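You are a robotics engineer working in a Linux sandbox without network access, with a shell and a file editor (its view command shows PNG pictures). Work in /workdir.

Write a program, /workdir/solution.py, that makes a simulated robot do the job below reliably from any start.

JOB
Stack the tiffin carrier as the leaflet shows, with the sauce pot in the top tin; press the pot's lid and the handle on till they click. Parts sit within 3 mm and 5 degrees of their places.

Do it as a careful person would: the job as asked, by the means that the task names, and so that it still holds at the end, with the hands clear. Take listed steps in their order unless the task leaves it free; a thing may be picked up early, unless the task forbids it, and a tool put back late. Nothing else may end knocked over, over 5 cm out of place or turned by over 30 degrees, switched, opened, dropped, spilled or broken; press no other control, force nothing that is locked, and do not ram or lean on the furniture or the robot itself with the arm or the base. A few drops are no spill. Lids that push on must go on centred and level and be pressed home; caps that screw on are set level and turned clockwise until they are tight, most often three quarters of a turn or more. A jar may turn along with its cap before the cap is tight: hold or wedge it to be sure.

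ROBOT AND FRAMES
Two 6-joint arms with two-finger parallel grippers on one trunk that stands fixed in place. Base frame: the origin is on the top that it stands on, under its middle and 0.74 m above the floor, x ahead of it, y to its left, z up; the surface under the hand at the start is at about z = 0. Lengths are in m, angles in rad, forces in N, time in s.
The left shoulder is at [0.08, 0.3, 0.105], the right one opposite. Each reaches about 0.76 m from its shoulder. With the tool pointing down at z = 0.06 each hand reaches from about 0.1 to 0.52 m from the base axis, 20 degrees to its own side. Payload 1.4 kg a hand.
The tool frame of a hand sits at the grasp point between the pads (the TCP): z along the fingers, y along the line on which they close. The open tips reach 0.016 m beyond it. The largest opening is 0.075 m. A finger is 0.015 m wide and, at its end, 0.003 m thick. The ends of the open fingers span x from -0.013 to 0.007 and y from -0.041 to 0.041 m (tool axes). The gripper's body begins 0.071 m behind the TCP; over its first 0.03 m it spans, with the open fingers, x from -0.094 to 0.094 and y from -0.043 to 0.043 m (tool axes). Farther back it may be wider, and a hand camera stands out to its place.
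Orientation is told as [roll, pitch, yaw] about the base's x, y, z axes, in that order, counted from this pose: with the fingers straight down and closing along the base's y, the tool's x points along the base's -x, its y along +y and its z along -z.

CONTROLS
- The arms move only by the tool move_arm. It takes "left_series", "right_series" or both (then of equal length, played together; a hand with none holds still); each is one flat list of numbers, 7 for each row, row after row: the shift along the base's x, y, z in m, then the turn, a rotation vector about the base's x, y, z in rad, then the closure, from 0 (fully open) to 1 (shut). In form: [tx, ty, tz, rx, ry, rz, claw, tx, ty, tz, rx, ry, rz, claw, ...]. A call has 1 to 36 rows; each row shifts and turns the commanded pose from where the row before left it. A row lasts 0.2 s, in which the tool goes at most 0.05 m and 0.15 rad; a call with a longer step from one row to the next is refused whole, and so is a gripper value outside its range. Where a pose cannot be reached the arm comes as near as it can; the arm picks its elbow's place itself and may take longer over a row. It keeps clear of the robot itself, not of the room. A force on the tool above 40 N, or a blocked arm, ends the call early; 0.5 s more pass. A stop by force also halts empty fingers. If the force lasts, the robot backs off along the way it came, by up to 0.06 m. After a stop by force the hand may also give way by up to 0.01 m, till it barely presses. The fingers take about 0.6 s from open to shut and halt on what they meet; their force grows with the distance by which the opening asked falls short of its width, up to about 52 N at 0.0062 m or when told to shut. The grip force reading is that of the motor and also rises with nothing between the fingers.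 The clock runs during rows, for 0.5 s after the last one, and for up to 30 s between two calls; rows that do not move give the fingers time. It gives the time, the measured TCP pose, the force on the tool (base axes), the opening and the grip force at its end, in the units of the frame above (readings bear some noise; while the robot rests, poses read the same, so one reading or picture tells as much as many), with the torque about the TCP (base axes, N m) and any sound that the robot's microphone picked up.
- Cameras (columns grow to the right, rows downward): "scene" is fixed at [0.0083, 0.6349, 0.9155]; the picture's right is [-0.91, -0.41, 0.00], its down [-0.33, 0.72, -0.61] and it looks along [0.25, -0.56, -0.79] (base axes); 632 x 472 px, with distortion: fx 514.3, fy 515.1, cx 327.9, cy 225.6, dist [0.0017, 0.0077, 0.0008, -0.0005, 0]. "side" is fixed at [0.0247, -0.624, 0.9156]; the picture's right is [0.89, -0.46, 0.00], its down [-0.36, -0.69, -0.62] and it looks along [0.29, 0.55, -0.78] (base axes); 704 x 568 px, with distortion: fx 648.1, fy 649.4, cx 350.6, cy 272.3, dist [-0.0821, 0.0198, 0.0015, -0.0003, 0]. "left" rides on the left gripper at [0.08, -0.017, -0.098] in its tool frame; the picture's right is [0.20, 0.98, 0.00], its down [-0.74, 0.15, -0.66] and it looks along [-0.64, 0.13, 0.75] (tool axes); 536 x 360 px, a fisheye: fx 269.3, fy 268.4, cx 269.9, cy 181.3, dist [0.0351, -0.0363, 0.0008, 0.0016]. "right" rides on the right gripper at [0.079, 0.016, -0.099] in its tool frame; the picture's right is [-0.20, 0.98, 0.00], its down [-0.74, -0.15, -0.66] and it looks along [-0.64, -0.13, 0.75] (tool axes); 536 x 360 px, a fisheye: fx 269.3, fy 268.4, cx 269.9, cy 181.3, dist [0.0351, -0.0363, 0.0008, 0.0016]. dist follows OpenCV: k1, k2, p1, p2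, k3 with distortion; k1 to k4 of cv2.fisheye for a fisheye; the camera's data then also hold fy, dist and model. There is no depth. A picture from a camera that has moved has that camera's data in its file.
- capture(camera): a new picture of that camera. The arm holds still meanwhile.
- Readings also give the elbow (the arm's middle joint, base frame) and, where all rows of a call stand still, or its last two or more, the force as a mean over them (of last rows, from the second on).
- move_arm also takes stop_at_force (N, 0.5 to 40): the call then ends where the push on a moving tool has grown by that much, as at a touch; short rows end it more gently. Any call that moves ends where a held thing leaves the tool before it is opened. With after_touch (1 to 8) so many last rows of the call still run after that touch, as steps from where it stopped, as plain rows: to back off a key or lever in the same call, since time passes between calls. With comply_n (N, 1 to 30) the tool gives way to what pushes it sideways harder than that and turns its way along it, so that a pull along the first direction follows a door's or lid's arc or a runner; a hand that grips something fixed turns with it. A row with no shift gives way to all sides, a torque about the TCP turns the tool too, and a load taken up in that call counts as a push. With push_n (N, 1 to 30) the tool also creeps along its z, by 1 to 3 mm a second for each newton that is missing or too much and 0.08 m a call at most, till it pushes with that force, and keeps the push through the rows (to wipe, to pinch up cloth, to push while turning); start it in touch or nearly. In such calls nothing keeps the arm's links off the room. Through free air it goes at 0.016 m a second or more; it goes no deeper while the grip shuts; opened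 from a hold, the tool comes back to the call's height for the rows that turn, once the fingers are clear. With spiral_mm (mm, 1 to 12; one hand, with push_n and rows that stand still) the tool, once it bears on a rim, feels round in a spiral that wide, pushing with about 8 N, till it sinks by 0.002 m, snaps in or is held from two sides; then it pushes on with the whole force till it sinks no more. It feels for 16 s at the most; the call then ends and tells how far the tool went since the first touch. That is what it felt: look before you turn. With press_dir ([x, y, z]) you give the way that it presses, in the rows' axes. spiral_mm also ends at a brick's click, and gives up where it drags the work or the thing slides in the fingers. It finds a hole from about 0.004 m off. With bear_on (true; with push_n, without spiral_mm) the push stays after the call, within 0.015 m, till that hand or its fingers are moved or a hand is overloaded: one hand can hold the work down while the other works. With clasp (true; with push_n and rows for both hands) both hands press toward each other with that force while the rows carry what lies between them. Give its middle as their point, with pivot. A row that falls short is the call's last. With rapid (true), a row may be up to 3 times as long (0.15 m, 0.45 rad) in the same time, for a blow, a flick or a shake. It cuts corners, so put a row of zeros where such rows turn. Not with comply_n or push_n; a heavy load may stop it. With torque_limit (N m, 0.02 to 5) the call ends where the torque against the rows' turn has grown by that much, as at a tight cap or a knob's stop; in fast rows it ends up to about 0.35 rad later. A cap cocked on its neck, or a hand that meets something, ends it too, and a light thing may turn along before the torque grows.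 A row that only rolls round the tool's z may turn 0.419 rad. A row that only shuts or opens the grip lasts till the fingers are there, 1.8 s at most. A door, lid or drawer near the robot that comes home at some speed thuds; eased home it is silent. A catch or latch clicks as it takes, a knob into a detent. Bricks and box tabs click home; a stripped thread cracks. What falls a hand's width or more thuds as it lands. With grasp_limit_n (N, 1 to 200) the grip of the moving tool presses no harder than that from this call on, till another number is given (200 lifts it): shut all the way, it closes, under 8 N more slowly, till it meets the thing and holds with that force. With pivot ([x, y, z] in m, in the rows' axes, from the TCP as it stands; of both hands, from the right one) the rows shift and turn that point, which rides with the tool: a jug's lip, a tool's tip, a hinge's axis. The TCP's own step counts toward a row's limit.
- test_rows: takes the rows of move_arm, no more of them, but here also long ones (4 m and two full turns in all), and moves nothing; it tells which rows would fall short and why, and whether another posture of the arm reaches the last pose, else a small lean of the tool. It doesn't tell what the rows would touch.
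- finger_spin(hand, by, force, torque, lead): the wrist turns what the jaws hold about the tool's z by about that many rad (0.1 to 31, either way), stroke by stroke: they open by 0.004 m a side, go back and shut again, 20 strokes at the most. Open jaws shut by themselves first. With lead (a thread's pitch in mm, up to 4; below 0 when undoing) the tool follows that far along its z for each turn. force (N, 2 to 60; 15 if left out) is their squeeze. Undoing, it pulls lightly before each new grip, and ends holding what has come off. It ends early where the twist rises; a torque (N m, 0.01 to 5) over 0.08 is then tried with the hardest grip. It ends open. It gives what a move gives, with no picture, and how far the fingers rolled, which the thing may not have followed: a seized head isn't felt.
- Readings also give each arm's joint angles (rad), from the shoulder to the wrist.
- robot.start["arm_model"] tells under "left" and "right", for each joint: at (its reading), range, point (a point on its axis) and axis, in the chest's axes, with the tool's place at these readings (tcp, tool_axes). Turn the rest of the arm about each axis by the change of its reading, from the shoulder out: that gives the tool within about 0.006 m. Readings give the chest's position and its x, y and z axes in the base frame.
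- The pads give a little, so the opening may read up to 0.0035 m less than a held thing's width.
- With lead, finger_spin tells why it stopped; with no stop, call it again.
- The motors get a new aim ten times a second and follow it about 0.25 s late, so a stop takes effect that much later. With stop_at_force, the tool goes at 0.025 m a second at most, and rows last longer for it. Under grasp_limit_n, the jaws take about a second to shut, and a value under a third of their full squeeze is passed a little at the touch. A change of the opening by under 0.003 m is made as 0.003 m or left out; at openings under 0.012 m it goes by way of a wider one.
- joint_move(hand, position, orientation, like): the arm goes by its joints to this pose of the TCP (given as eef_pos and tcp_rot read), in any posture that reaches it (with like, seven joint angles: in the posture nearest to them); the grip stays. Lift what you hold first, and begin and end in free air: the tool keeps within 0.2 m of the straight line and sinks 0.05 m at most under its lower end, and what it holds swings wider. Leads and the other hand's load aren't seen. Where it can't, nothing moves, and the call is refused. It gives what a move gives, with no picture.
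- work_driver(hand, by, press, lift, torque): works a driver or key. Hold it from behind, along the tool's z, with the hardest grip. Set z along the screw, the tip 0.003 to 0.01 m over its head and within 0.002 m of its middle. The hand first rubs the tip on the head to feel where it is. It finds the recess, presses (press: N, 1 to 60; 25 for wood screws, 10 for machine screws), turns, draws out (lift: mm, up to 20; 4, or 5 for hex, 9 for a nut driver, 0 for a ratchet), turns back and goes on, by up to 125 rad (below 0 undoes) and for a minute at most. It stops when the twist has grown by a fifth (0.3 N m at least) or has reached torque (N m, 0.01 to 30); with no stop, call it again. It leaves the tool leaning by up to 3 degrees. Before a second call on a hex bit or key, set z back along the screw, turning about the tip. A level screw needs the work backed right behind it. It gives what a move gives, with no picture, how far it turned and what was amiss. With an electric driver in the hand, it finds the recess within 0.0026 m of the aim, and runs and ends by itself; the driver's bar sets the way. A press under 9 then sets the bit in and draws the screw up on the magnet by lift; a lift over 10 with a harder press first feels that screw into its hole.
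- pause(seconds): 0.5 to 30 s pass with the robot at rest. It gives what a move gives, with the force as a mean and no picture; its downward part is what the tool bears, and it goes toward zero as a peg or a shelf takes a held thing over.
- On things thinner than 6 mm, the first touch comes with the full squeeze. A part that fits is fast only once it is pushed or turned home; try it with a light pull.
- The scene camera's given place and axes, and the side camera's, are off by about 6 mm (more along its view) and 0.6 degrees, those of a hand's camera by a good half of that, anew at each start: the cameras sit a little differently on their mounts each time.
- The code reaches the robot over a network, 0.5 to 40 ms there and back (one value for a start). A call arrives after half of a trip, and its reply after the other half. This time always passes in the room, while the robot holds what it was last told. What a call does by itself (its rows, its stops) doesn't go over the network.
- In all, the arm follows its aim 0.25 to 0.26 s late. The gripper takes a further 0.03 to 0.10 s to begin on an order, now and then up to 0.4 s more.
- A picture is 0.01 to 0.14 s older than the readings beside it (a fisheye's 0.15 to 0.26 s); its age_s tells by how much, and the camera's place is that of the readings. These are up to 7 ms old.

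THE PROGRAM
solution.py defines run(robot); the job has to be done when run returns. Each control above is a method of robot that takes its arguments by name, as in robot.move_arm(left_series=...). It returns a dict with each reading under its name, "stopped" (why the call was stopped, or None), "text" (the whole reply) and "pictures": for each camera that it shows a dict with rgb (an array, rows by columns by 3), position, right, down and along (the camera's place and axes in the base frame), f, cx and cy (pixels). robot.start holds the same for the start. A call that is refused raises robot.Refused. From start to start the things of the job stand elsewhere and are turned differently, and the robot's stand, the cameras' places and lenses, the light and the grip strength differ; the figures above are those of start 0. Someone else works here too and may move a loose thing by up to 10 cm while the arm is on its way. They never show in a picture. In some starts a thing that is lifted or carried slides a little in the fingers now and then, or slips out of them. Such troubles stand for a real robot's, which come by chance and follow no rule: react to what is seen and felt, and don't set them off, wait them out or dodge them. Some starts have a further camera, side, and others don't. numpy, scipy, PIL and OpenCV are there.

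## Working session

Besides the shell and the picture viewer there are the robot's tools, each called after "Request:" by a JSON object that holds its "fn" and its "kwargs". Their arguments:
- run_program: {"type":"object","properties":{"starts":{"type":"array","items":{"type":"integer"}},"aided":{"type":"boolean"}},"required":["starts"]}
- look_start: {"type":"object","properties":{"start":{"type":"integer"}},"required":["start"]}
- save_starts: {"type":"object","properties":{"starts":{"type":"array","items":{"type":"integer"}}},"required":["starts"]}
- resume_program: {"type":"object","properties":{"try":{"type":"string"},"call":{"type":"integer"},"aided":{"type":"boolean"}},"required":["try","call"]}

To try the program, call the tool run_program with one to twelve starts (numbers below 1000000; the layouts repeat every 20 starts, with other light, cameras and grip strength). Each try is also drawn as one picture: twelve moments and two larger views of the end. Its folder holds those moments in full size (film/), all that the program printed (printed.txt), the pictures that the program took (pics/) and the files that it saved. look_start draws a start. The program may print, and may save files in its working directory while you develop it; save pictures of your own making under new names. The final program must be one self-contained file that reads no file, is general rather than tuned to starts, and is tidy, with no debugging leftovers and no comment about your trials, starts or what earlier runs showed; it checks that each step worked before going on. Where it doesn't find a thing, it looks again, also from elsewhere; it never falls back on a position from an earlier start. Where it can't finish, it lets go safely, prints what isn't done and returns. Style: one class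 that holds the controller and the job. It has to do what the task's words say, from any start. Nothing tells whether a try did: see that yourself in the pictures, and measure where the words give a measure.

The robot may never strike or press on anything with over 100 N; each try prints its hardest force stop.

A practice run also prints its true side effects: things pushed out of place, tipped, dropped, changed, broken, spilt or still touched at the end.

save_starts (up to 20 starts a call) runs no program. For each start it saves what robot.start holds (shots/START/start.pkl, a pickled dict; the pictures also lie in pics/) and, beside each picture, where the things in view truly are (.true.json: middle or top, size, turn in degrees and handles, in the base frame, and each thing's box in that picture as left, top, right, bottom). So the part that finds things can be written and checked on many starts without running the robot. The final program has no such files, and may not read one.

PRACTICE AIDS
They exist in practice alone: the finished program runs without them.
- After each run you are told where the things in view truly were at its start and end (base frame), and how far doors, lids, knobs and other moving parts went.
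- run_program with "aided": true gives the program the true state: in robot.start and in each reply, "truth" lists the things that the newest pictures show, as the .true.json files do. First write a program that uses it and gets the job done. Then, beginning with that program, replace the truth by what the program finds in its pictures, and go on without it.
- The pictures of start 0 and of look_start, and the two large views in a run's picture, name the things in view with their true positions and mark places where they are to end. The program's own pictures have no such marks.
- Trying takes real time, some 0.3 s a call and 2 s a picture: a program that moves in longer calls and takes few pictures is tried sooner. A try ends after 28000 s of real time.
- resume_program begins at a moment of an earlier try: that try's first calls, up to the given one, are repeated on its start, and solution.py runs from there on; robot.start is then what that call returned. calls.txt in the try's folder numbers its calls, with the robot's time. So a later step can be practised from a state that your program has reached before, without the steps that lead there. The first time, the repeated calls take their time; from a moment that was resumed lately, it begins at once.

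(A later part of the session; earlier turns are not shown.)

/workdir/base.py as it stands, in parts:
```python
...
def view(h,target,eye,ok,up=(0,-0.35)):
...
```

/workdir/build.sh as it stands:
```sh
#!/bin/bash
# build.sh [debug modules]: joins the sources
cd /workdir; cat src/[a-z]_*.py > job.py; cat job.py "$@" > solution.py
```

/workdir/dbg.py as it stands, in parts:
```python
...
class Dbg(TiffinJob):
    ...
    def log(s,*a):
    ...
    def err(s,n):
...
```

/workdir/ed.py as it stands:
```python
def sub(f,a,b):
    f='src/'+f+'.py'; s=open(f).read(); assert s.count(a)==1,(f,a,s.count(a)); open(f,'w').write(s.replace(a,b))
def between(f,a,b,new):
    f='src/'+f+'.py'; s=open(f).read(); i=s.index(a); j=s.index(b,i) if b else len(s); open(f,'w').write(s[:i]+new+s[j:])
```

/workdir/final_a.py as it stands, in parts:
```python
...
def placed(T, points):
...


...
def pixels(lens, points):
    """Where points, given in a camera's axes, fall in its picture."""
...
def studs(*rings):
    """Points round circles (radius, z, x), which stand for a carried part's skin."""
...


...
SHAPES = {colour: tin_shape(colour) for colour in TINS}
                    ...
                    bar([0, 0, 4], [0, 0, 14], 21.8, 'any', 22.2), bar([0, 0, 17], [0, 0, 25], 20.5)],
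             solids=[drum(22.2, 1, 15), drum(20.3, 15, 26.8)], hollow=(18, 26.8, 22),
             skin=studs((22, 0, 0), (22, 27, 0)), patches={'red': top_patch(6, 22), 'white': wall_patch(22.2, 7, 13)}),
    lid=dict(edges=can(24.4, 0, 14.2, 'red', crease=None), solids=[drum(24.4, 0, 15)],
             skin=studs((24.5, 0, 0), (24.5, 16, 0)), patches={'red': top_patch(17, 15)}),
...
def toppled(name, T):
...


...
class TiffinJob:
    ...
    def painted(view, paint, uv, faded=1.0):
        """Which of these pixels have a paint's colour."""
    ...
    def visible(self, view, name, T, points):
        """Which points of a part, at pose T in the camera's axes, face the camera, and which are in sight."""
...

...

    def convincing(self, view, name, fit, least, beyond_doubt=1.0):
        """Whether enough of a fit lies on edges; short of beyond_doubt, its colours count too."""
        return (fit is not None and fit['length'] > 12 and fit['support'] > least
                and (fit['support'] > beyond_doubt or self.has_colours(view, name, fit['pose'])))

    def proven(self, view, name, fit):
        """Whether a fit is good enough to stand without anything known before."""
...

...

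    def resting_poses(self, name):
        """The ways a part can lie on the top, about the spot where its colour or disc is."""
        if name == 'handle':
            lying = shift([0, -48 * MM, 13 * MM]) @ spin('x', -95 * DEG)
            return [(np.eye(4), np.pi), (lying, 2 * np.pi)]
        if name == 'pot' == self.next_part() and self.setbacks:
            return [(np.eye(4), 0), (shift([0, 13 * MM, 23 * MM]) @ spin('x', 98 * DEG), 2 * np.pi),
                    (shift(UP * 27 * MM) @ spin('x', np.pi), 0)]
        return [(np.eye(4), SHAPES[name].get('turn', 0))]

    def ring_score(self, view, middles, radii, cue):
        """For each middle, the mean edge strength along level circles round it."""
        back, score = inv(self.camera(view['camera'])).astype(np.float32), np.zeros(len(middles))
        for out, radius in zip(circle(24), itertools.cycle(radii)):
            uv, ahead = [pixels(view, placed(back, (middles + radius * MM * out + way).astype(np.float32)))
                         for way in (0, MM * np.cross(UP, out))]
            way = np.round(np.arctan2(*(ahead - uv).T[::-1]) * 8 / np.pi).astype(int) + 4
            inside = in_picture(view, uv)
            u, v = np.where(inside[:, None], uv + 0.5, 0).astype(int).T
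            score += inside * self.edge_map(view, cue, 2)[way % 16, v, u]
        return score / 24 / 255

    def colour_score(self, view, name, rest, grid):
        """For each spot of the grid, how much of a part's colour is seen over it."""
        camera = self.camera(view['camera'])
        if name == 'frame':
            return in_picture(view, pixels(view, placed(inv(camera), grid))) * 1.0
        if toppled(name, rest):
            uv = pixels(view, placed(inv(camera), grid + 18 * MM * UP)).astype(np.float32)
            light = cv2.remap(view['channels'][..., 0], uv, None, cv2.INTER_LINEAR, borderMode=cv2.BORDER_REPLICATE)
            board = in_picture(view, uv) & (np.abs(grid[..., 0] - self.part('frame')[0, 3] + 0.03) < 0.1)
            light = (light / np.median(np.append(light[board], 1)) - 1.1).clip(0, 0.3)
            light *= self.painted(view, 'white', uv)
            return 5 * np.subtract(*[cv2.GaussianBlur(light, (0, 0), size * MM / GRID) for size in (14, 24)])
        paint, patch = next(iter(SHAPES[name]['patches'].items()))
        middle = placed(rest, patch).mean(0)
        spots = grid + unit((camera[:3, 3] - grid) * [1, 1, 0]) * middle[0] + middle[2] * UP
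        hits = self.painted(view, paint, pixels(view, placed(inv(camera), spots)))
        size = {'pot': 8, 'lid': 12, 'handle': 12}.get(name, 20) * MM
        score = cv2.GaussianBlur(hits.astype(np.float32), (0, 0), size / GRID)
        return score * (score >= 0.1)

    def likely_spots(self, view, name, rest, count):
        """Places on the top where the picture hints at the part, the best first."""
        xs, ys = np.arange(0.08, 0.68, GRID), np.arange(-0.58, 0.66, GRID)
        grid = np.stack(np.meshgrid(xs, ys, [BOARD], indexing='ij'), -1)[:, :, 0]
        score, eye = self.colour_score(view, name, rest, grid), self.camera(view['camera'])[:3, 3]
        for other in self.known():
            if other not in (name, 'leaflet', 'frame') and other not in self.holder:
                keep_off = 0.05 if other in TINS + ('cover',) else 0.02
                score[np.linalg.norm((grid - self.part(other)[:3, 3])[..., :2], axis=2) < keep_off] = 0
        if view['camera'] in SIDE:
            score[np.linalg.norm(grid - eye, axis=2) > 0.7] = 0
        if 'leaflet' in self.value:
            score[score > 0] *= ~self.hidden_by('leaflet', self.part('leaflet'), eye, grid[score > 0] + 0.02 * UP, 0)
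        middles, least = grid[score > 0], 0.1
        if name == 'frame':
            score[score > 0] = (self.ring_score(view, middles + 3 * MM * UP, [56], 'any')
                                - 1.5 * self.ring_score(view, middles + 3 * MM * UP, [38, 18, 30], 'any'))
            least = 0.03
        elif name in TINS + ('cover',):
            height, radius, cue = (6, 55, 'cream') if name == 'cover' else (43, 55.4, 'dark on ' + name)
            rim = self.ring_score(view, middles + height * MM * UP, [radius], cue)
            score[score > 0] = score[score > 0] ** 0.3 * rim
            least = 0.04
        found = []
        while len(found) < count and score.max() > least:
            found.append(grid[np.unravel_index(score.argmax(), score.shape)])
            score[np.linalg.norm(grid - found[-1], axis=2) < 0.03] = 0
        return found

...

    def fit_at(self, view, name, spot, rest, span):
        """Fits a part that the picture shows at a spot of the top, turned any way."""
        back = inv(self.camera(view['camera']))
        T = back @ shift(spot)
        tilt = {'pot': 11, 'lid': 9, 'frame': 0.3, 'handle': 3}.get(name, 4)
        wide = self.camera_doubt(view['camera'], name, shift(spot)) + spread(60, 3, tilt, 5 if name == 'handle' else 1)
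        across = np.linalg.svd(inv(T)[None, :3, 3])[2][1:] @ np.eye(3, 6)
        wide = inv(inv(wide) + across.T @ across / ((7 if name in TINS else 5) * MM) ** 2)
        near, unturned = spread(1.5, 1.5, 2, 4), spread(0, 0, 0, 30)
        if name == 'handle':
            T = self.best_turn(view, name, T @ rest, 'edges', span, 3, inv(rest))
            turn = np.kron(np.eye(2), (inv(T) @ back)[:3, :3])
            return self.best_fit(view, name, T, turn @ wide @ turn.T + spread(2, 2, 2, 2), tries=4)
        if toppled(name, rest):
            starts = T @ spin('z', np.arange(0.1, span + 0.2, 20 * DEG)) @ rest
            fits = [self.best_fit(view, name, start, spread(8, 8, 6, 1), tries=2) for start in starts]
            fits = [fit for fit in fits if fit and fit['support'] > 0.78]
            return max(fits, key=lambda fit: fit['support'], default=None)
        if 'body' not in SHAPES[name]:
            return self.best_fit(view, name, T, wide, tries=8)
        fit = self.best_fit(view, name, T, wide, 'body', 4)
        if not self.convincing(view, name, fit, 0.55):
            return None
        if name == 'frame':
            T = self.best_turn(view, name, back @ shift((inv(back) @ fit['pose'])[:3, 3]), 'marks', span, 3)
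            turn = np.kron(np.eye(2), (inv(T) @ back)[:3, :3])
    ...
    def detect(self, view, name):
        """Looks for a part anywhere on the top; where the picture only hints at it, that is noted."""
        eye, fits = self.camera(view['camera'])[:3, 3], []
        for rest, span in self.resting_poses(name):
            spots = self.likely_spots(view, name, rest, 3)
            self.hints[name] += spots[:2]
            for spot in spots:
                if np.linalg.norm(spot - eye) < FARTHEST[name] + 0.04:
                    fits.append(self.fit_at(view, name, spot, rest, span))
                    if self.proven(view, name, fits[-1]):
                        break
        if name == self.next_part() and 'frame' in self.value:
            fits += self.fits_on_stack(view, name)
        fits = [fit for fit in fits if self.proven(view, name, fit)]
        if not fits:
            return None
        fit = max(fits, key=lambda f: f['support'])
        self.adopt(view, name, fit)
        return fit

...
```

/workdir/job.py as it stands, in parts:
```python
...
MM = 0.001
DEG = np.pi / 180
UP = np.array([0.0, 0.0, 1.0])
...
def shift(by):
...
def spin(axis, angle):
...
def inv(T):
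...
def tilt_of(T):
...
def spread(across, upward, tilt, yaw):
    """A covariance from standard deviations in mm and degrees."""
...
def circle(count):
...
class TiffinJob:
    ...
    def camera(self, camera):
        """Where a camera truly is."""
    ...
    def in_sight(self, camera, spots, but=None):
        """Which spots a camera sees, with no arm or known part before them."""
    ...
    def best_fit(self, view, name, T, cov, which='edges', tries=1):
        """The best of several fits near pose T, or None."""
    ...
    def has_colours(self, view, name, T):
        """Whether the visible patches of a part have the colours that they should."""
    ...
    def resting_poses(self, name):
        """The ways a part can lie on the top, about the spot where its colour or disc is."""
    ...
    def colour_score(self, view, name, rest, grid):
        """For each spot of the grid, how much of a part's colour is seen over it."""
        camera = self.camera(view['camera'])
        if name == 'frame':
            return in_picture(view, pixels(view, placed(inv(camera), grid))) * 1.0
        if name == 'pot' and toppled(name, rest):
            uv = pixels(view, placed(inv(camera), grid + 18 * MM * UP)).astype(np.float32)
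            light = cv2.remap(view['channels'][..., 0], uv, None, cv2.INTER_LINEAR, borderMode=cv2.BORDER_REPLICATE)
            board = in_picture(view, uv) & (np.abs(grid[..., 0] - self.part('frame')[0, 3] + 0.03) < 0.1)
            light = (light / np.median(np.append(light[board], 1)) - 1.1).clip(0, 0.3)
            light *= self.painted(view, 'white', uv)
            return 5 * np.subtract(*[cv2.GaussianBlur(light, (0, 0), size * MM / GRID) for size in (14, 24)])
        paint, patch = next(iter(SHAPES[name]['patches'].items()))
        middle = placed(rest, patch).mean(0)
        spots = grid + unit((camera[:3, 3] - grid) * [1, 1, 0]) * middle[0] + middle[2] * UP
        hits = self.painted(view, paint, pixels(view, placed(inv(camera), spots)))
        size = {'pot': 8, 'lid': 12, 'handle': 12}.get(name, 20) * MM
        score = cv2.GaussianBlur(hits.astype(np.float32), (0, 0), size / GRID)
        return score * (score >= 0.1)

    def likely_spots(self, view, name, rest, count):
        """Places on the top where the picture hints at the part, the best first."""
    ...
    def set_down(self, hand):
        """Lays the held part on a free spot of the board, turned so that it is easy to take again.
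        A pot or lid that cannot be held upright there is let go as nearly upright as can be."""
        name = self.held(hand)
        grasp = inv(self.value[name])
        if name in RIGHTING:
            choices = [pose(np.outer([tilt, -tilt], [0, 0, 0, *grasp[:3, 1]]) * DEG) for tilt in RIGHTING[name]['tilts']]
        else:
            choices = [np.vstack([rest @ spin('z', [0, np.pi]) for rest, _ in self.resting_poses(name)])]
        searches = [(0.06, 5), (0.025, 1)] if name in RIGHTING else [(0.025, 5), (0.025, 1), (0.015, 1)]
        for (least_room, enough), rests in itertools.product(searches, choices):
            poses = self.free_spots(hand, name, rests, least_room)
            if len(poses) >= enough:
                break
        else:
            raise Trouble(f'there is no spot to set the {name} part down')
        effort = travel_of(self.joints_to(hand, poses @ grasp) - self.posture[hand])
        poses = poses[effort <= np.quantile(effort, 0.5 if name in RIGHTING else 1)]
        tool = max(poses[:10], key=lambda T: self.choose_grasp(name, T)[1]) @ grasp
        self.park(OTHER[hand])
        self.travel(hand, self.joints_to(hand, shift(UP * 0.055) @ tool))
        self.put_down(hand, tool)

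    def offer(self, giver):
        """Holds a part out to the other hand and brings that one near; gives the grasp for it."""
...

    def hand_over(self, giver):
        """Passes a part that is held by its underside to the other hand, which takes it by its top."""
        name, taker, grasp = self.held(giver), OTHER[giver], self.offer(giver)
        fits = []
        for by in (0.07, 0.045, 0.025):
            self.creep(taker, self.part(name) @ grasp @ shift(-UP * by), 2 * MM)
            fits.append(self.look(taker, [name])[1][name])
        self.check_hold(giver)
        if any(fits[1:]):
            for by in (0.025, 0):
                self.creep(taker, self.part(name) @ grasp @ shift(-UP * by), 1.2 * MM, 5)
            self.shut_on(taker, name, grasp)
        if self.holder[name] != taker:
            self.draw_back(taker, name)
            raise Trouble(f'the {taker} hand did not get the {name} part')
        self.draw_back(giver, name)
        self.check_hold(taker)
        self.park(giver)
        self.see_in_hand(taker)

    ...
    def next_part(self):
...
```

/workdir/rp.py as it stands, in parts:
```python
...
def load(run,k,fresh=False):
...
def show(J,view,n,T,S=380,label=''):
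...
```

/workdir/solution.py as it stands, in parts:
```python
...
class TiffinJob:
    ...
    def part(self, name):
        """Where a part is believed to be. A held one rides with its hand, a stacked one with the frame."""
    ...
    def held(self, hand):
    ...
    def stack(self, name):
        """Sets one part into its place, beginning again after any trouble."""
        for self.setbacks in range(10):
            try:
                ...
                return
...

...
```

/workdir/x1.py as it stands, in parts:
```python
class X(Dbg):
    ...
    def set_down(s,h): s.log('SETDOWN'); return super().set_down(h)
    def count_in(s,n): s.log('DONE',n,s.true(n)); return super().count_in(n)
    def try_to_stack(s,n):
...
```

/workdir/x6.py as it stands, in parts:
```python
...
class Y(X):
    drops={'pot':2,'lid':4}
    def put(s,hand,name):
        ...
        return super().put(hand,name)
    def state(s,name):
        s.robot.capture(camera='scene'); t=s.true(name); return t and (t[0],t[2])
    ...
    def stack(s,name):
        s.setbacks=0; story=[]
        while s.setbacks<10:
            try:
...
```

View /workdir/v/a.png

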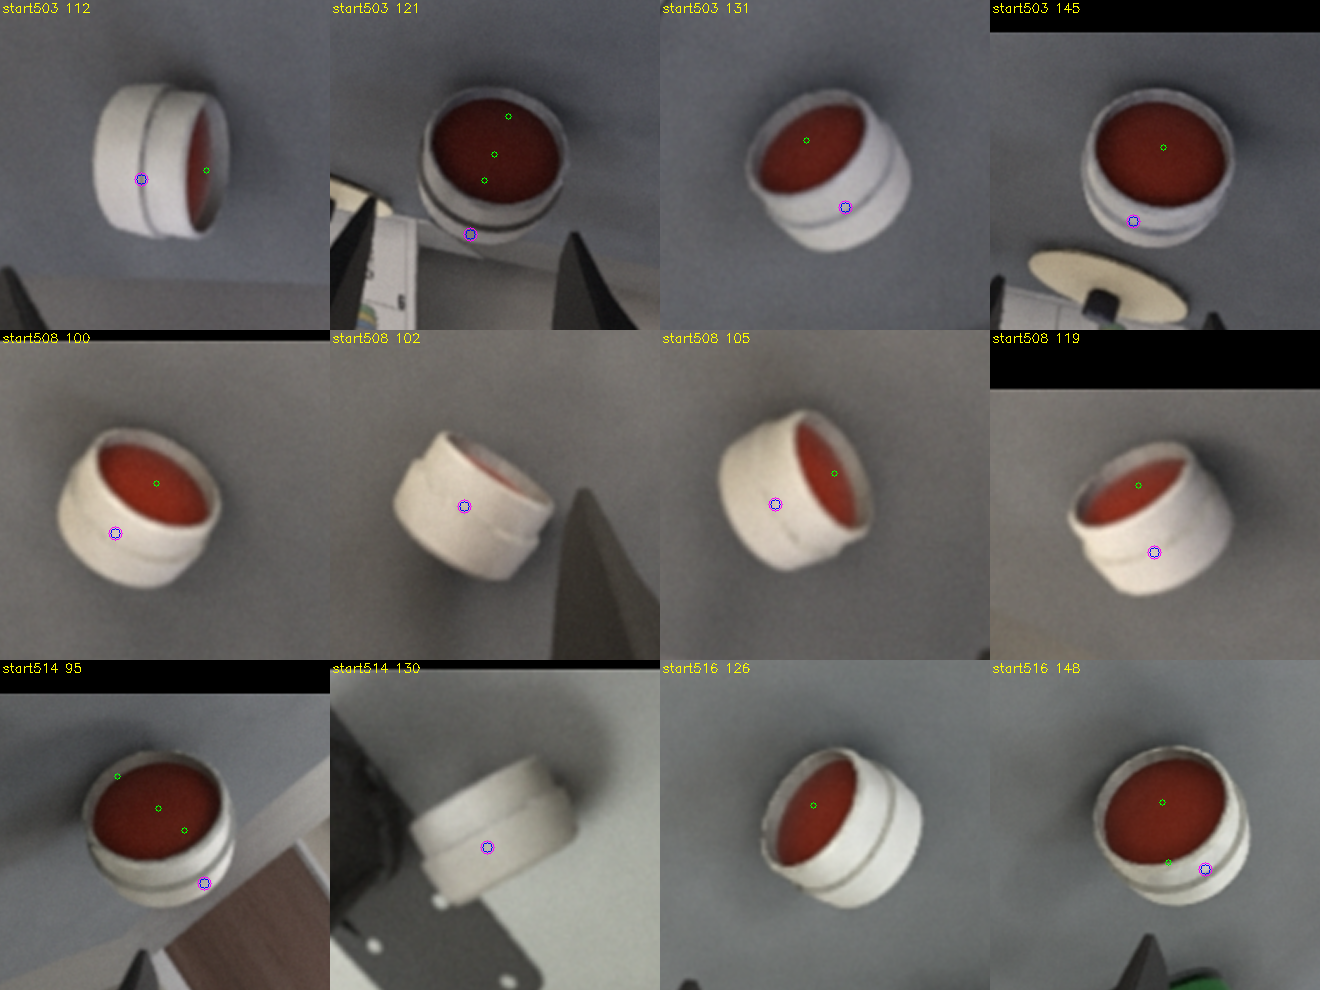

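```bash
cd /workdir && cat > t12.py <<'E'
from rp import *
cases=pickle.load(open('toppled.pkl','rb')); part=int(sys.argv[1]); ims=[]
for i,(run,k,tilt,c) in enumerate(cases):
    if i%4!=part or tilt>150: continue
    J,v=load(run,k); J.setbacks=1; J.value.pop('pot',None)
    if 'frame' not in J.value or J.next_part()!='pot': continue
    cam=J.camera(v['camera']); eye=cam[:3,3]; d=np.linalg.norm(eye-c)
    if d>.42 or not J.in_sight(v['camera'],np.array([c])+circle(6)*.02).all(): continue
    res=[]
    for az in range(0,360,20):
        T=inv(cam)@shift(c)@spin('z',az*DEG)@spin('x',93*DEG)@shift(-UP*.0135)
        f=J.best_fit(v,'pot',T,spread(4,4,7,1),tries=3)
        if f:
            W=cam@f['pose']; res.append((f['support'],np.arctan2(W[1,2],W[0,2])/DEG,tilt_of(W)/DEG,J.has_colours(v,'pot',f['pose']),f['share'],f['pose']))
    res.sort(key=lambda r:-r[0]); b=res[0]; o=next((r for r in res if abs((r[1]-b[1]+180)%360-180)>40),None)
    print(run[9:],k,'true %d'%tilt,'best %.2f az %.0f t %.0f %s sh %.2f'%b[:5],'| other %.2f az %.0f t %.0f %s'%o[:4],flush=True)
    ims.append(show(J,v,'pot',b[5],S=260,label='%s %d %.2f'%(run[-3:],k,b[0])))
ims+=[0*ims[0]]*(-len(ims)%6)
cv2.imwrite('v/a%d.png'%part,np.vstack([np.hstack(ims[i:i+6]) for i in range(0,len(ims),6)])[...,::-1])
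E
(timeout 560 python3 t12.py 0 > f0.txt 2>&1 & timeout 560 python3 t12.py 1 > f1.txt 2>&1; wait); cat f0.txt f1.txt | sort -k1,1 -k2,2n
```

```text
start503 112 true 100 best 0.77 az 156 t 101 True sh 0.71 | other 0.73 az -25 t 78 True
start503 113 true 100 best 0.76 az 156 t 101 True sh 0.71 | other 0.75 az -23 t 77 True
start503 118 true 100 best 0.86 az 155 t 103 True sh 0.71 | other 0.53 az 25 t 127 True
start503 119 true 100 best 0.93 az 155 t 102 True sh 0.71 | other 0.76 az -9 t 94 True
start503 127 true 86 best 0.77 az 162 t 86 True sh 0.73 | other 0.66 az -21 t 86 True
start503 128 true 86 best 0.81 az 163 t 85 True sh 0.72 | other 0.72 az -18 t 90 True
start503 133 true 86 best 0.77 az -17 t 90 True sh 0.71 | other 0.74 az 162 t 85 True
start503 136 true 86 best 0.79 az 162 t 85 True sh 0.73 | other 0.72 az -12 t 110 True
start503 142 true 86 best 0.76 az 162 t 86 True sh 0.71 | other 0.61 az -22 t 86 True
start503 145 true 86 best 0.87 az 162 t 87 True sh 0.71 | other 0.81 az -29 t 118 True
start503 146 true 86 best 0.85 az -29 t 123 True sh 0.71 | other 0.75 az 159 t 86 True
start508 100 true 86 best 0.75 az -135 t 86 True sh 0.72 | other 0.72 az 47 t 90 True
start508 101 true 86 best 0.82 az 31 t 125 True sh 0.70 | other 0.71 az -136 t 87 True
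start508 104 true 86 best 0.76 az 44 t 91 True sh 0.71 | other 0.62 az -136 t 85 True
start508 105 true 86 best 0.76 az 45 t 91 True sh 0.71 | other 0.64 az -136 t 87 True
start508 108 true 86 best 0.68 az 45 t 91 True sh 0.71 | other 0.63 az -135 t 87 True
start508 109 true 86 best 0.77 az 44 t 90 True sh 0.71 | other 0.70 az -135 t 86 True
start508 113 true 86 best 0.72 az 46 t 92 True sh 0.71 | other 0.57 az -23 t 92 True
start508 116 true 86 best 0.73 az 45 t 91 True sh 0.71 | other 0.64 az -136 t 85 True
start508 120 true 86 best 0.74 az 44 t 89 True sh 0.71 | other 0.69 az -136 t 86 True
start508 124 true 86 best 0.80 az -130 t 94 True sh 0.70 | other 0.74 az 43 t 97 True
start508 127 true 86 best 0.69 az 50 t 85 True sh 0.71 | other 0.62 az -136 t 87 True
start508 130 true 86 best 0.69 az 44 t 93 True sh 0.71 | other 0.62 az -117 t 104 True
start508 133 true 86 best 0.71 az -10 t 127 True sh 0.71 | other 0.69 az 52 t 86 True
start508 139 true 86 best 0.82 az 47 t 89 True sh 0.71 | other 0.72 az -136 t 86 True
start508 149 true 100 best 0.88 az -86 t 97 True sh 0.71 | other 0.55 az -11 t 100 True
start514 93 true 100 best 0.82 az -131 t 100 True sh 0.71 | other 0.61 az 28 t 111 True
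start514 96 true 100 best 0.84 az 43 t 97 True sh 0.71 | other 0.78 az -130 t 102 True
start514 113 true 100 best 0.74 az 83 t 94 True sh 0.70 | other 0.67 az -105 t 98 True
start514 127 true 100 best 0.70 az 86 t 103 True sh 0.71 | other 0.69 az -91 t 79 True
start514 128 true 100 best 0.80 az 91 t 106 True sh 0.71 | other 0.78 az -99 t 87 True
start514 131 true 100 best 0.69 az 86 t 102 True sh 0.71 | other 0.69 az -93 t 78 True
start514 132 true 100 best 0.73 az -93 t 74 True sh 0.70 | other 0.61 az 87 t 104 True
start514 135 true 100 best 0.79 az 84 t 95 True sh 0.70 | other 0.70 az -102 t 100 True
start514 136 true 100 best 0.82 az 85 t 98 True sh 0.71 | other 0.50 az 164 t 110 True
start514 139 true 100 best 0.71 az 86 t 98 True sh 0.70 | other 0.70 az -101 t 93 True
start514 140 true 100 best 0.88 az 85 t 98 True sh 0.71 | other 0.48 az 154 t 103 True
start514 143 true 100 best 0.89 az 86 t 99 True sh 0.70 | other 0.63 az -102 t 94 True
start514 144 true 100 best 0.69 az 86 t 102 True sh 0.71 | other 0.62 az -92 t 80 True
start516 139 true 86 best 0.81 az 75 t 107 True sh 0.71 | other 0.80 az -95 t 85 True
start516 146 true 86 best 0.85 az -90 t 91 True sh 0.70 | other 0.75 az 79 t 100 True
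start516 149 true 86 best 0.90 az -95 t 86 True sh 0.70 | other 0.83 az 87 t 98 True
```

View /workdir/v/a0.png

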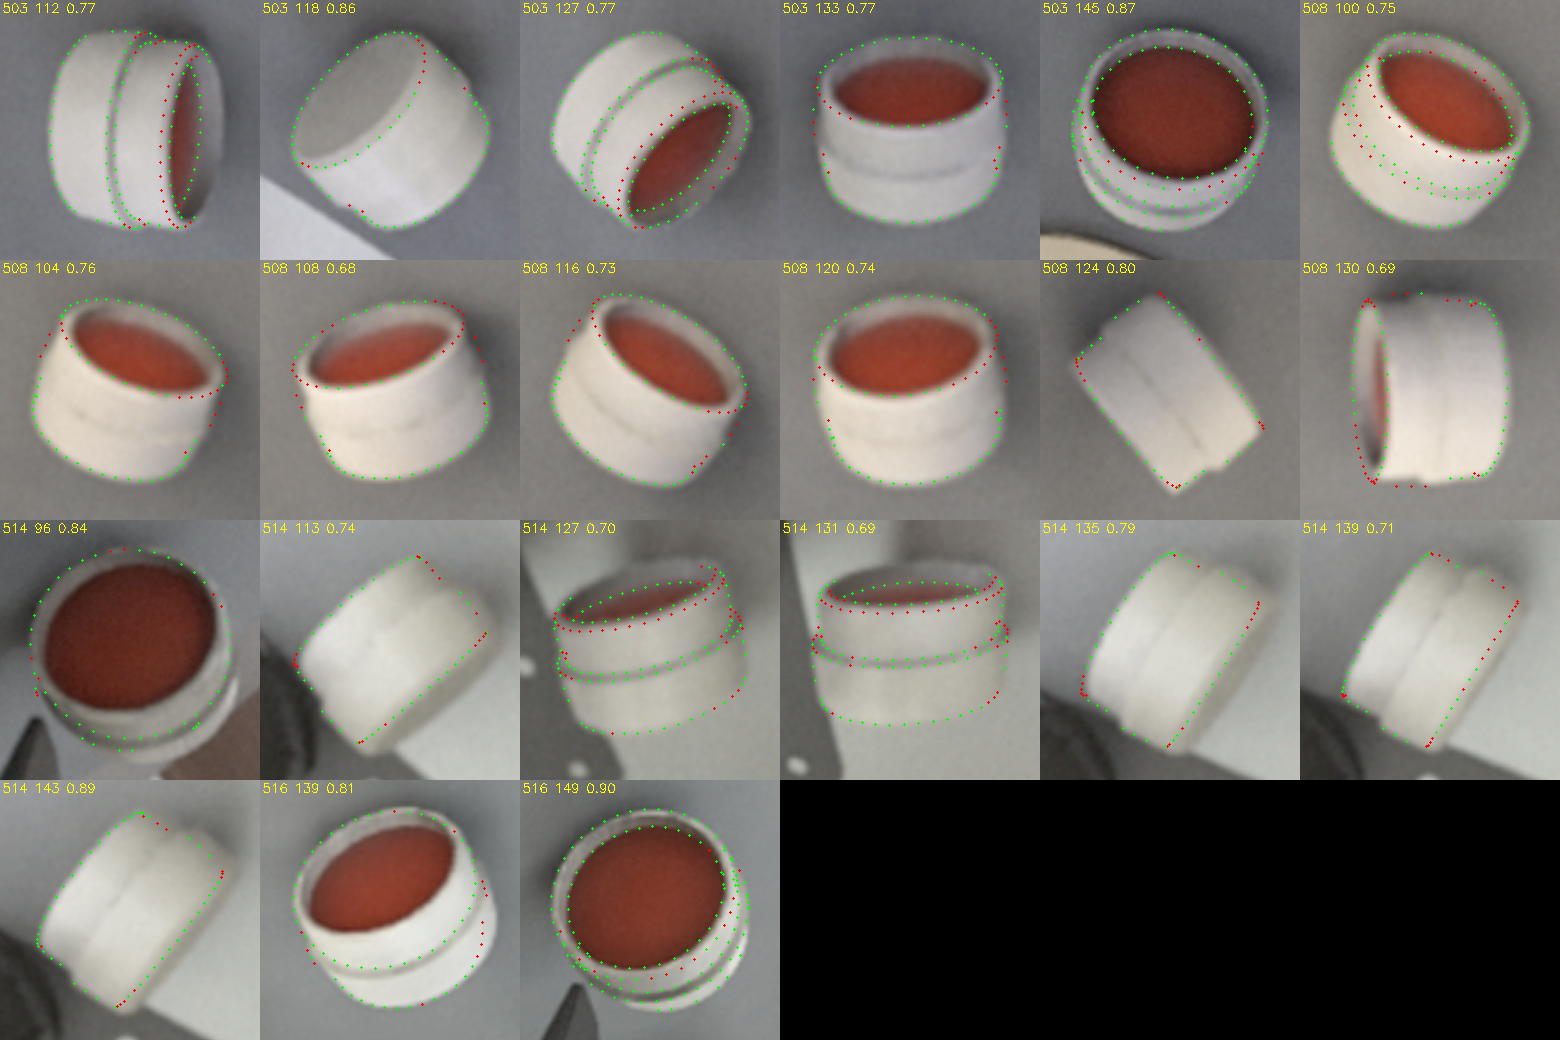

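```bash
cd /workdir && cat > edit6.py <<'E'
from ed import *
sub('a_geo',"hollow=(18, 26.8, 22),\n","hollow=(18, 26.8, 22),\n             shell=studs((5, 0.5, 0), (11, 0.5, 0), (17, 0.5, 0), (22.3, 5, 0), (22.3, 12, 0)),\n")
sub('b_see',"""    def convincing(""",'''    def shows_stray_sauce(self, view, name, T):
        """Whether there is red where a toppled pot would be white; then it lies another way round."""
        if name != 'pot' or not toppled(name, self.camera(view['camera']) @ T):
            return False
        shell = SHAPES[name]['shell'][self.visible(view, name, T, SHAPES[name]['shell'])[1]]
        return self.painted(view, 'red', pixels(view, placed(T, shell)), 0.7).sum() > 0.07 * len(shell)

    def convincing(''')
sub('b_see',"""fit['length'] > 12 and fit['support'] > least
""","""fit['length'] > 12 and fit['support'] > least
                and not self.shows_stray_sauce(view, name, fit['pose'])
""")
sub('c_find',"spin('x', 98 * DEG)","spin('x', 93 * DEG)")
sub('c_find',"""            light *= self.painted(view, 'white', uv)
""","""            light = light * self.painted(view, 'white', uv) + 0.25 * self.painted(view, 'red', uv)
""")
between('c_find',"            fits = [self.best_fit(view, name, start, spread(8, 8, 6, 1)","            return max(fits, key=lambda fit","""            fits = [self.best_fit(view, name, start, spread(6, 6, 7, 1), tries=2) for start in starts]
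            fits = [fit for fit in fits if self.proven(view, name, fit)
                    and abs(tilt_of(inv(back) @ fit['pose']) - tilt_of(rest)) < 14 * DEG]
""")
E
python3 edit6.py && ./build.sh && cp final_a.py solution.py; (timeout 570 python3 t10.py 0 > f0.txt 2>&1 & timeout 570 python3 t10.py 1 > f1.txt 2>&1; wait); cat f0.txt f1.txt | sort -k2,2 -k3,3n | cut -c1-4,13-
```

```text
ok  t503 112 d0.20 true 100 got 101 e1 sup 0.78 az 156 4s
ok  t503 113 d0.18 true 100 got 101 e1 sup 0.75 az 156 4s
ok  t503 118 d0.21 true 100 got 98 e5 sup 0.80 az 157 3s
ok  t503 119 d0.21 true 100 got 102 e2 sup 0.93 az 155 3s
--  t503 120 d0.15 true 100 10s
ok  t503 127 d0.21 true 86 got 86 e2 sup 0.78 az 162 4s
--  t503 128 d0.20 true 86 7s
--  t503 131 d0.22 true 86 6s
--  t503 132 d0.22 true 86 8s
ok  t503 133 d0.22 true 86 got 85 e2 sup 0.73 az 162 4s
--  t503 136 d0.22 true 86 2s
--  t503 138 d0.21 true 86 6s
ok  t503 142 d0.19 true 86 got 86 e2 sup 0.76 az 162 4s
ok  t503 144 d0.20 true 86 got 92 e3 sup 0.89 az 158 3s
--  t503 145 d0.15 true 86 8s
--  t503 146 d0.15 true 86 6s
--  t508 100 d0.20 true 86 6s
--  t508 101 d0.25 true 86 6s
ok  t508 102 d0.18 true 86 got 94 e9 sup 0.75 az 44 2s
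--  t508 103 d0.22 true 86 7s
--  t508 104 d0.23 true 86 6s
--  t508 105 d0.23 true 86 9s
--  t508 106 d0.24 true 86 6s
--  t508 108 d0.22 true 86 9s
--  t508 109 d0.24 true 86 6s
--  t508 110 d0.24 true 86 6s
--  t508 111 d0.23 true 86 6s
--  t508 113 d0.22 true 86 9s
--  t508 114 d0.23 true 86 5s
--  t508 115 d0.23 true 86 10s
--  t508 116 d0.23 true 86 7s
--  t508 118 d0.23 true 86 7s
--  t508 119 d0.21 true 86 6s
--  t508 120 d0.24 true 86 6s
--  t508 122 d0.21 true 86 9s
--  t508 123 d0.22 true 86 9s
--  t508 124 d0.21 true 86 0s
--  t508 127 d0.22 true 86 4s
ok  t508 129 d0.19 true 86 got 84 e7 sup 0.72 az -136 4s
--  t508 130 d0.22 true 86 8s
--  t508 133 d0.24 true 86 4s
--  t508 135 d0.21 true 86 7s
--  t508 139 d0.24 true 86 10s
--  t508 140 d0.29 true 86 6s
ok  t508 144 d0.22 true 180 got 176 e8 sup 0.90 az 4 5s
ok  t508 145 d0.27 true 180 got 176 e8 sup 0.89 az -19 8s
ok  t508 146 d0.16 true 180 got 176 e8 sup 0.82 az 123 5s
ok  t508 147 d0.15 true 180 got 176 e7 sup 0.75 az 109 9s
ok  t508 149 d0.22 true 100 got 97 e7 sup 0.88 az -86 3s
ok  t508 150 d0.24 true 100 got 100 e8 sup 0.71 az -84 5s
ok  t514 93 d0.19 true 100 got 104 e4 sup 0.86 az -129 3s
--  t514 95 d0.14 true 100 9s
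--  t514 96 d0.14 true 100 7s
--  t514 113 d0.24 true 100 9s
ok  t514 127 d0.25 true 100 got 103 e4 sup 0.71 az 86 7s
ok  t514 128 d0.19 true 100 got 106 e6 sup 0.82 az 91 3s
ok  t514 130 d0.22 true 100 got 106 e5 sup 0.79 az 92 5s
ok  t514 131 d0.21 true 100 got 102 e3 sup 0.70 az 86 10s
--  t514 132 d0.23 true 100 9s
ok  t514 133 d0.22 true 100 got 103 e5 sup 0.87 az 88 4s
--  t514 135 d0.23 true 100 9s
--  t514 136 d0.24 true 100 7s
ok  t514 137 d0.21 true 100 got 103 e6 sup 0.86 az 88 4s
--  t514 138 d0.21 true 100 10s
ok  t514 139 d0.23 true 100 got 98 e2 sup 0.75 az 86 9s
--  t514 140 d0.23 true 100 9s
ok  t514 141 d0.23 true 100 got 99 e5 sup 0.81 az 87 5s
--  t514 142 d0.22 true 100 11s
ok  t514 143 d0.22 true 100 got 99 e11 sup 0.89 az 86 9s
--  t514 144 d0.21 true 100 12s
--  t516 126 d0.20 true 86 10s
--  t516 139 d0.19 true 86 11s
ok  t516 146 d0.22 true 86 got 91 e6 sup 0.85 az -90 5s
ok  t516 147 d0.20 true 86 got 84 e5 sup 0.75 az -96 5s
--  t516 148 d0.16 true 86 4s
--  t516 149 d0.15 true 86 8s
BAD t503 116 d0.19 true 100 got 81 e11 sup 0.71 az -24 4s
BAD t503 121 d0.14 true 100 got 89 e271 sup 0.74 az 122 5s
BAD t514 94 d0.23 true 100 got 83 e7 sup 0.77 az 46 4s
BAD t514 129 d0.21 true 100 got 80 e3 sup 0.81 az -94 6s
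BAD t514 134 d0.24 true 100 got 80 e3 sup 0.72 az -94 5s
```

```bash
cd /workdir && cmp solution.py final_a.py && echo "solution.py = proven version"; grep -c "shows_stray_sauce\|hand_over" job.py
cat > t13.py <<'E'
from rp import *
cases={(r[9:],k):c for r,k,t,c in pickle.load(open('toppled.pkl','rb'))}
for r,k,az in [('start508',100,-136),('start508',104,-136),('start503',145,162),('start503',128,162),('start516',149,-95),('start516',126,-95),('start514',96,-130),('start503',121,156)]:
    J,v=load('runs/032_'+r,k); c=np.array(cases[r,k]); J.setbacks=1; J.value.pop('pot',None); cam=J.camera(v['camera'])
    rest,span=J.resting_poses('pot')[1]; spots=J.likely_spots(v,'pot',rest,3)
    T=inv(cam)@shift(c)@spin('z',(az+90)*DEG)@spin('x',90*DEG)@shift(-UP*.0135)
    f=J.best_fit(v,'pot',T,spread(4,4,7,1),tries=3)
    print(r,k,'spots',[((s-c)[:2]/MM).round() for s in spots],'true fit %.2f'%f['support'],'stray',J.shows_stray_sauce(v,'pot',f['pose']),'col',J.has_colours(v,'pot',f['pose']),'eye',(cam[:3,3]-c).round(2))
E
python3 t13.py
```

```text
solution.py = proven version
4
start508 100 spots [array([19., 10.]), array([267., 290.]), array([-121.,  110.])] true fit 0.75 stray True col True eye [-0.07 -0.09  0.17]
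start508 104 spots [array([19.,  6.]), array([ 131., -126.]), array([259., 290.])] true fit 0.61 stray False col True eye [-0.1  -0.06  0.2 ]
start503 145 spots [array([264., 322.]), array([ 44., -14.]), array([ 240., -238.])] true fit 0.86 stray True col True eye [-0.12  0.04  0.08]
start503 128 spots [array([16., -2.]), array([284., 322.]), array([136., -42.])] true fit 0.80 stray True col True eye [-0.12  0.01  0.15]
start516 149 spots [array([226.,  95.]), array([214.,  -5.]), array([-2.,  7.])] true fit 0.90 stray True col True eye [-0.01 -0.13  0.07]
start516 126 spots [array([110.,  67.]), array([226., 123.]), array([186., 175.])] true fit 0.75 stray False col True eye [-0.07 -0.1   0.16]
start514 96 spots [array([ 49., -91.]), array([161., -95.]), array([301., 317.])] true fit 0.78 stray True col True eye [-0.08 -0.11  0.04]
start503 121 spots [array([166., 202.]), array([ 2., -2.]), array([  78., -138.])] true fit 0.64 stray True col True eye [-0.13  0.05  0.04]
```

```bash
cd /workdir && cat > edit7.py <<'E'
from ed import *
between('b_see',"        shell = SHAPES[name]['shell'][self","    def convincing(","""        shell = SHAPES[name]['shell']
        shell = shell[self.visible(view, name, T, shell)[1] & ((shell[:, 2] > MM) | (inv(T)[2, 3] < 0))]
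        return self.painted(view, 'red', pixels(view, placed(T, shell)), 0.7).sum() > 0.07 * len(shell)

""")
between('c_find',"    def resting_poses(","    def ring_score(",'''    def resting_poses(self, name):
        """The ways a part can lie on the top, about the spot where its colour or disc is, each with
        the span of its turns. A fallen pot may show its sauce there, or only its light wall."""
        upright = dict(rest=np.eye(4), span=SHAPES[name].get('turn', 0))
        fallen = name == self.next_part() and self.setbacks
        if name == 'handle':
            return [upright, dict(rest=shift([0, -48 * MM, 13 * MM]) @ spin('x', -95 * DEG), span=2 * np.pi)]
        if name == 'pot' and fallen:
            return [upright, dict(rest=shift([0, 22 * MM, 23 * MM]) @ spin('x', 95 * DEG), span=2 * np.pi),
                    dict(rest=shift([0, 13 * MM, 23 * MM]) @ spin('x', 95 * DEG), span=2 * np.pi, pale=True),
                    dict(rest=shift(UP * 27 * MM) @ spin('x', np.pi), span=0, pale=True)]
        if name == 'lid' and fallen:
            return [upright, dict(rest=shift([0, 7 * MM, 24.5 * MM]) @ spin('x', 90 * DEG), span=np.pi)]
        return [upright]

''')
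sub('c_find',"def colour_score(self, view, name, rest, grid):","def colour_score(self, view, name, lie, grid):")
sub('c_find',"if name == 'pot' and toppled(name, rest):","if 'pale' in lie:")
sub('c_find',"light = light * self.painted(view, 'white', uv) + 0.25 * self.painted(view, 'red', uv)","light *= self.painted(view, 'white', uv)")
sub('c_find',"middle = placed(rest, patch).mean(0)","middle = placed(lie['rest'], patch).mean(0)")
sub('c_find',"def likely_spots(self, view, name, rest, count):","def likely_spots(self, view, name, lie, count):")
sub('c_find',"self.colour_score(view, name, rest, grid)","self.colour_score(view, name, lie, grid)")
sub('c_find',"def fit_at(self, view, name, spot, rest, span):","def fit_at(self, view, name, spot, rest, span, pale=False):")
between('c_find',"            fits = [self.best_fit(view, name, start, spread(6, 6, 7, 1)","            return max(fits, key=lambda fit","""            fits = [self.best_fit(view, name, start, spread(*[7 if pale else 4] * 2, 7, 1), tries=3) for start in starts]
            fits = [fit for fit in fits if self.proven(view, name, fit) and (fit['support'] > 0.78 or not pale)
                    and abs(tilt_of(inv(back) @ fit['pose']) - tilt_of(rest)) < 12 * DEG]
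""")
sub('c_find',"""        for rest, span in self.resting_poses(name):
            spots = self.likely_spots(view, name, rest, 3)""","""        for lie in self.resting_poses(name):
            spots = self.likely_spots(view, name, lie, 3)""")
sub('c_find',"self.fit_at(view, name, spot, rest, span)","self.fit_at(view, name, spot, **lie)")
sub('g_job',"[rest @ spin('z', [0, np.pi]) for rest, _ in self.resting_poses(name)]","[lie['rest'] @ spin('z', [0, np.pi]) for lie in self.resting_poses(name)]")
E
python3 edit7.py && ./build.sh && cp final_a.py solution.py; (timeout 575 python3 t10.py 0 > f0.txt 2>&1 & timeout 575 python3 t10.py 1 > f1.txt 2>&1; wait); cat f0.txt f1.txt | sort -k2,2 -k3,3n | cut -c1-4,13- | grep -v '^--'; cat f0.txt f1.txt | cut -c1-17 | sort | uniq -c
```

```text
ok  t503 112 d0.20 true 100 got 101 e1 sup 0.78 az 156 15s
ok  t503 113 d0.18 true 100 got 101 e1 sup 0.77 az 156 16s
ok  t503 118 d0.21 true 100 got 99 e5 sup 0.81 az 157 5s
ok  t503 119 d0.21 true 100 got 102 e2 sup 0.93 az 155 5s
ok  t503 120 d0.15 true 100 got 101 e3 sup 0.85 az 157 19s
ok  t503 121 d0.14 true 100 got 100 e2 sup 0.84 az 155 26s
ok  t503 127 d0.21 true 86 got 86 e2 sup 0.78 az 162 13s
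ok  t503 128 d0.20 true 86 got 85 e2 sup 0.79 az 162 9s
ok  t503 131 d0.22 true 86 got 85 e2 sup 0.83 az 162 14s
ok  t503 132 d0.22 true 86 got 86 e2 sup 0.75 az 162 15s
ok  t503 133 d0.22 true 86 got 85 e2 sup 0.74 az 162 15s
ok  t503 136 d0.22 true 86 got 86 e2 sup 0.80 az 162 6s
ok  t503 142 d0.19 true 86 got 86 e2 sup 0.76 az 162 14s
ok  t503 144 d0.20 true 86 got 92 e3 sup 0.89 az 158 5s
ok  t503 145 d0.15 true 86 got 87 e2 sup 0.85 az 162 14s
ok  t503 146 d0.15 true 86 got 86 e1 sup 0.85 az 162 14s
ok  t508 100 d0.20 true 86 got 86 e8 sup 0.76 az -135 12s
ok  t508 101 d0.25 true 86 got 87 e8 sup 0.72 az -136 11s
ok  t508 106 d0.24 true 86 got 86 e7 sup 0.71 az -136 11s
ok  t508 122 d0.21 true 86 got 86 e7 sup 0.81 az -135 17s
ok  t508 129 d0.19 true 86 got 86 e8 sup 0.72 az -135 13s
ok  t508 139 d0.24 true 86 got 86 e7 sup 0.72 az -136 17s
ok  t508 144 d0.22 true 180 got 176 e8 sup 0.90 az 2 8s
ok  t508 145 d0.27 true 180 got 176 e7 sup 0.92 az -15 10s
ok  t508 146 d0.16 true 180 got 176 e7 sup 0.78 az 105 9s
ok  t508 149 d0.22 true 100 got 97 e7 sup 0.88 az -86 5s
ok  t514 93 d0.19 true 100 got 100 e9 sup 0.82 az -131 4s
ok  t514 95 d0.14 true 100 got 101 e2 sup 0.78 az -131 18s
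ok  t514 96 d0.14 true 100 got 102 e1 sup 0.80 az -131 21s
ok  t514 127 d0.25 true 100 got 102 e5 sup 0.72 az 86 21s
ok  t514 128 d0.19 true 100 got 106 e6 sup 0.81 az 91 5s
ok  t514 133 d0.22 true 100 got 103 e5 sup 0.87 az 88 16s
ok  t514 137 d0.21 true 100 got 103 e6 sup 0.86 az 88 4s
ok  t514 139 d0.23 true 100 got 100 e11 sup 0.83 az 87 12s
ok  t514 141 d0.23 true 100 got 99 e6 sup 0.82 az 87 7s
ok  t514 143 d0.22 true 100 got 99 e10 sup 0.88 az 86 11s
ok  t516 126 d0.20 true 86 got 85 e5 sup 0.75 az -96 12s
ok  t516 139 d0.19 true 86 got 85 e5 sup 0.80 az -95 16s
ok  t516 146 d0.22 true 86 got 91 e6 sup 0.85 az -90 8s
ok  t516 147 d0.20 true 86 got 84 e5 sup 0.75 az -96 17s
ok  t516 148 d0.16 true 86 got 85 e5 sup 0.84 az -95 7s
ok  t516 149 d0.15 true 86 got 86 e5 sup 0.89 az -95 15s
      2 --  032_start503 
     24 --  032_start508 
     13 --  032_start514 
     16 ok  032_start503 
     10 ok  032_start508 
     10 ok  032_start514 
      6 ok  032_start516 
```

```bash
cd /workdir && python3 - <<'E'
from ed import *
sub('g_job',"for self.setbacks in range(10):","for self.setbacks in range(14):")
s=open('x1.py').read()
if 'HANDOVER' not in s:
    s=s.replace("    def count_in(s,n)","    def hand_over(s,h):\n        n=s.held(h); s.log('HANDOVER',n,h); super().hand_over(h); s.log('PASSED',s.err(n))\n    def offer(s,h):\n        g=super().offer(h); n=s.held(h); s.log('OFFERED',s.part(n)[:3,3].round(2),'lean %.0f'%(180-tilt_of(g)/DEG)); return g\n    def count_in(s,n)")
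    open('x1.py','w').write(s)
s=open('x6.py').read()
s=s.replace("drops={'pot':2,'lid':4}","drops={'pot':2,'lid':3}").replace("while s.setbacks<10","while s.setbacks<14")
if 'def hand_over' not in s:
    s=s.replace("    def state(s,name):","    def hand_over(s,h):\n        super().hand_over(h); print('passed',end=' ')\n    def state(s,name):")
open('x6.py','w').write(s)
E
cp -r src src_033; ./build.sh dbg.py x1.py x6.py && python3 -c "import solution" && echo built
```

```text
built
```

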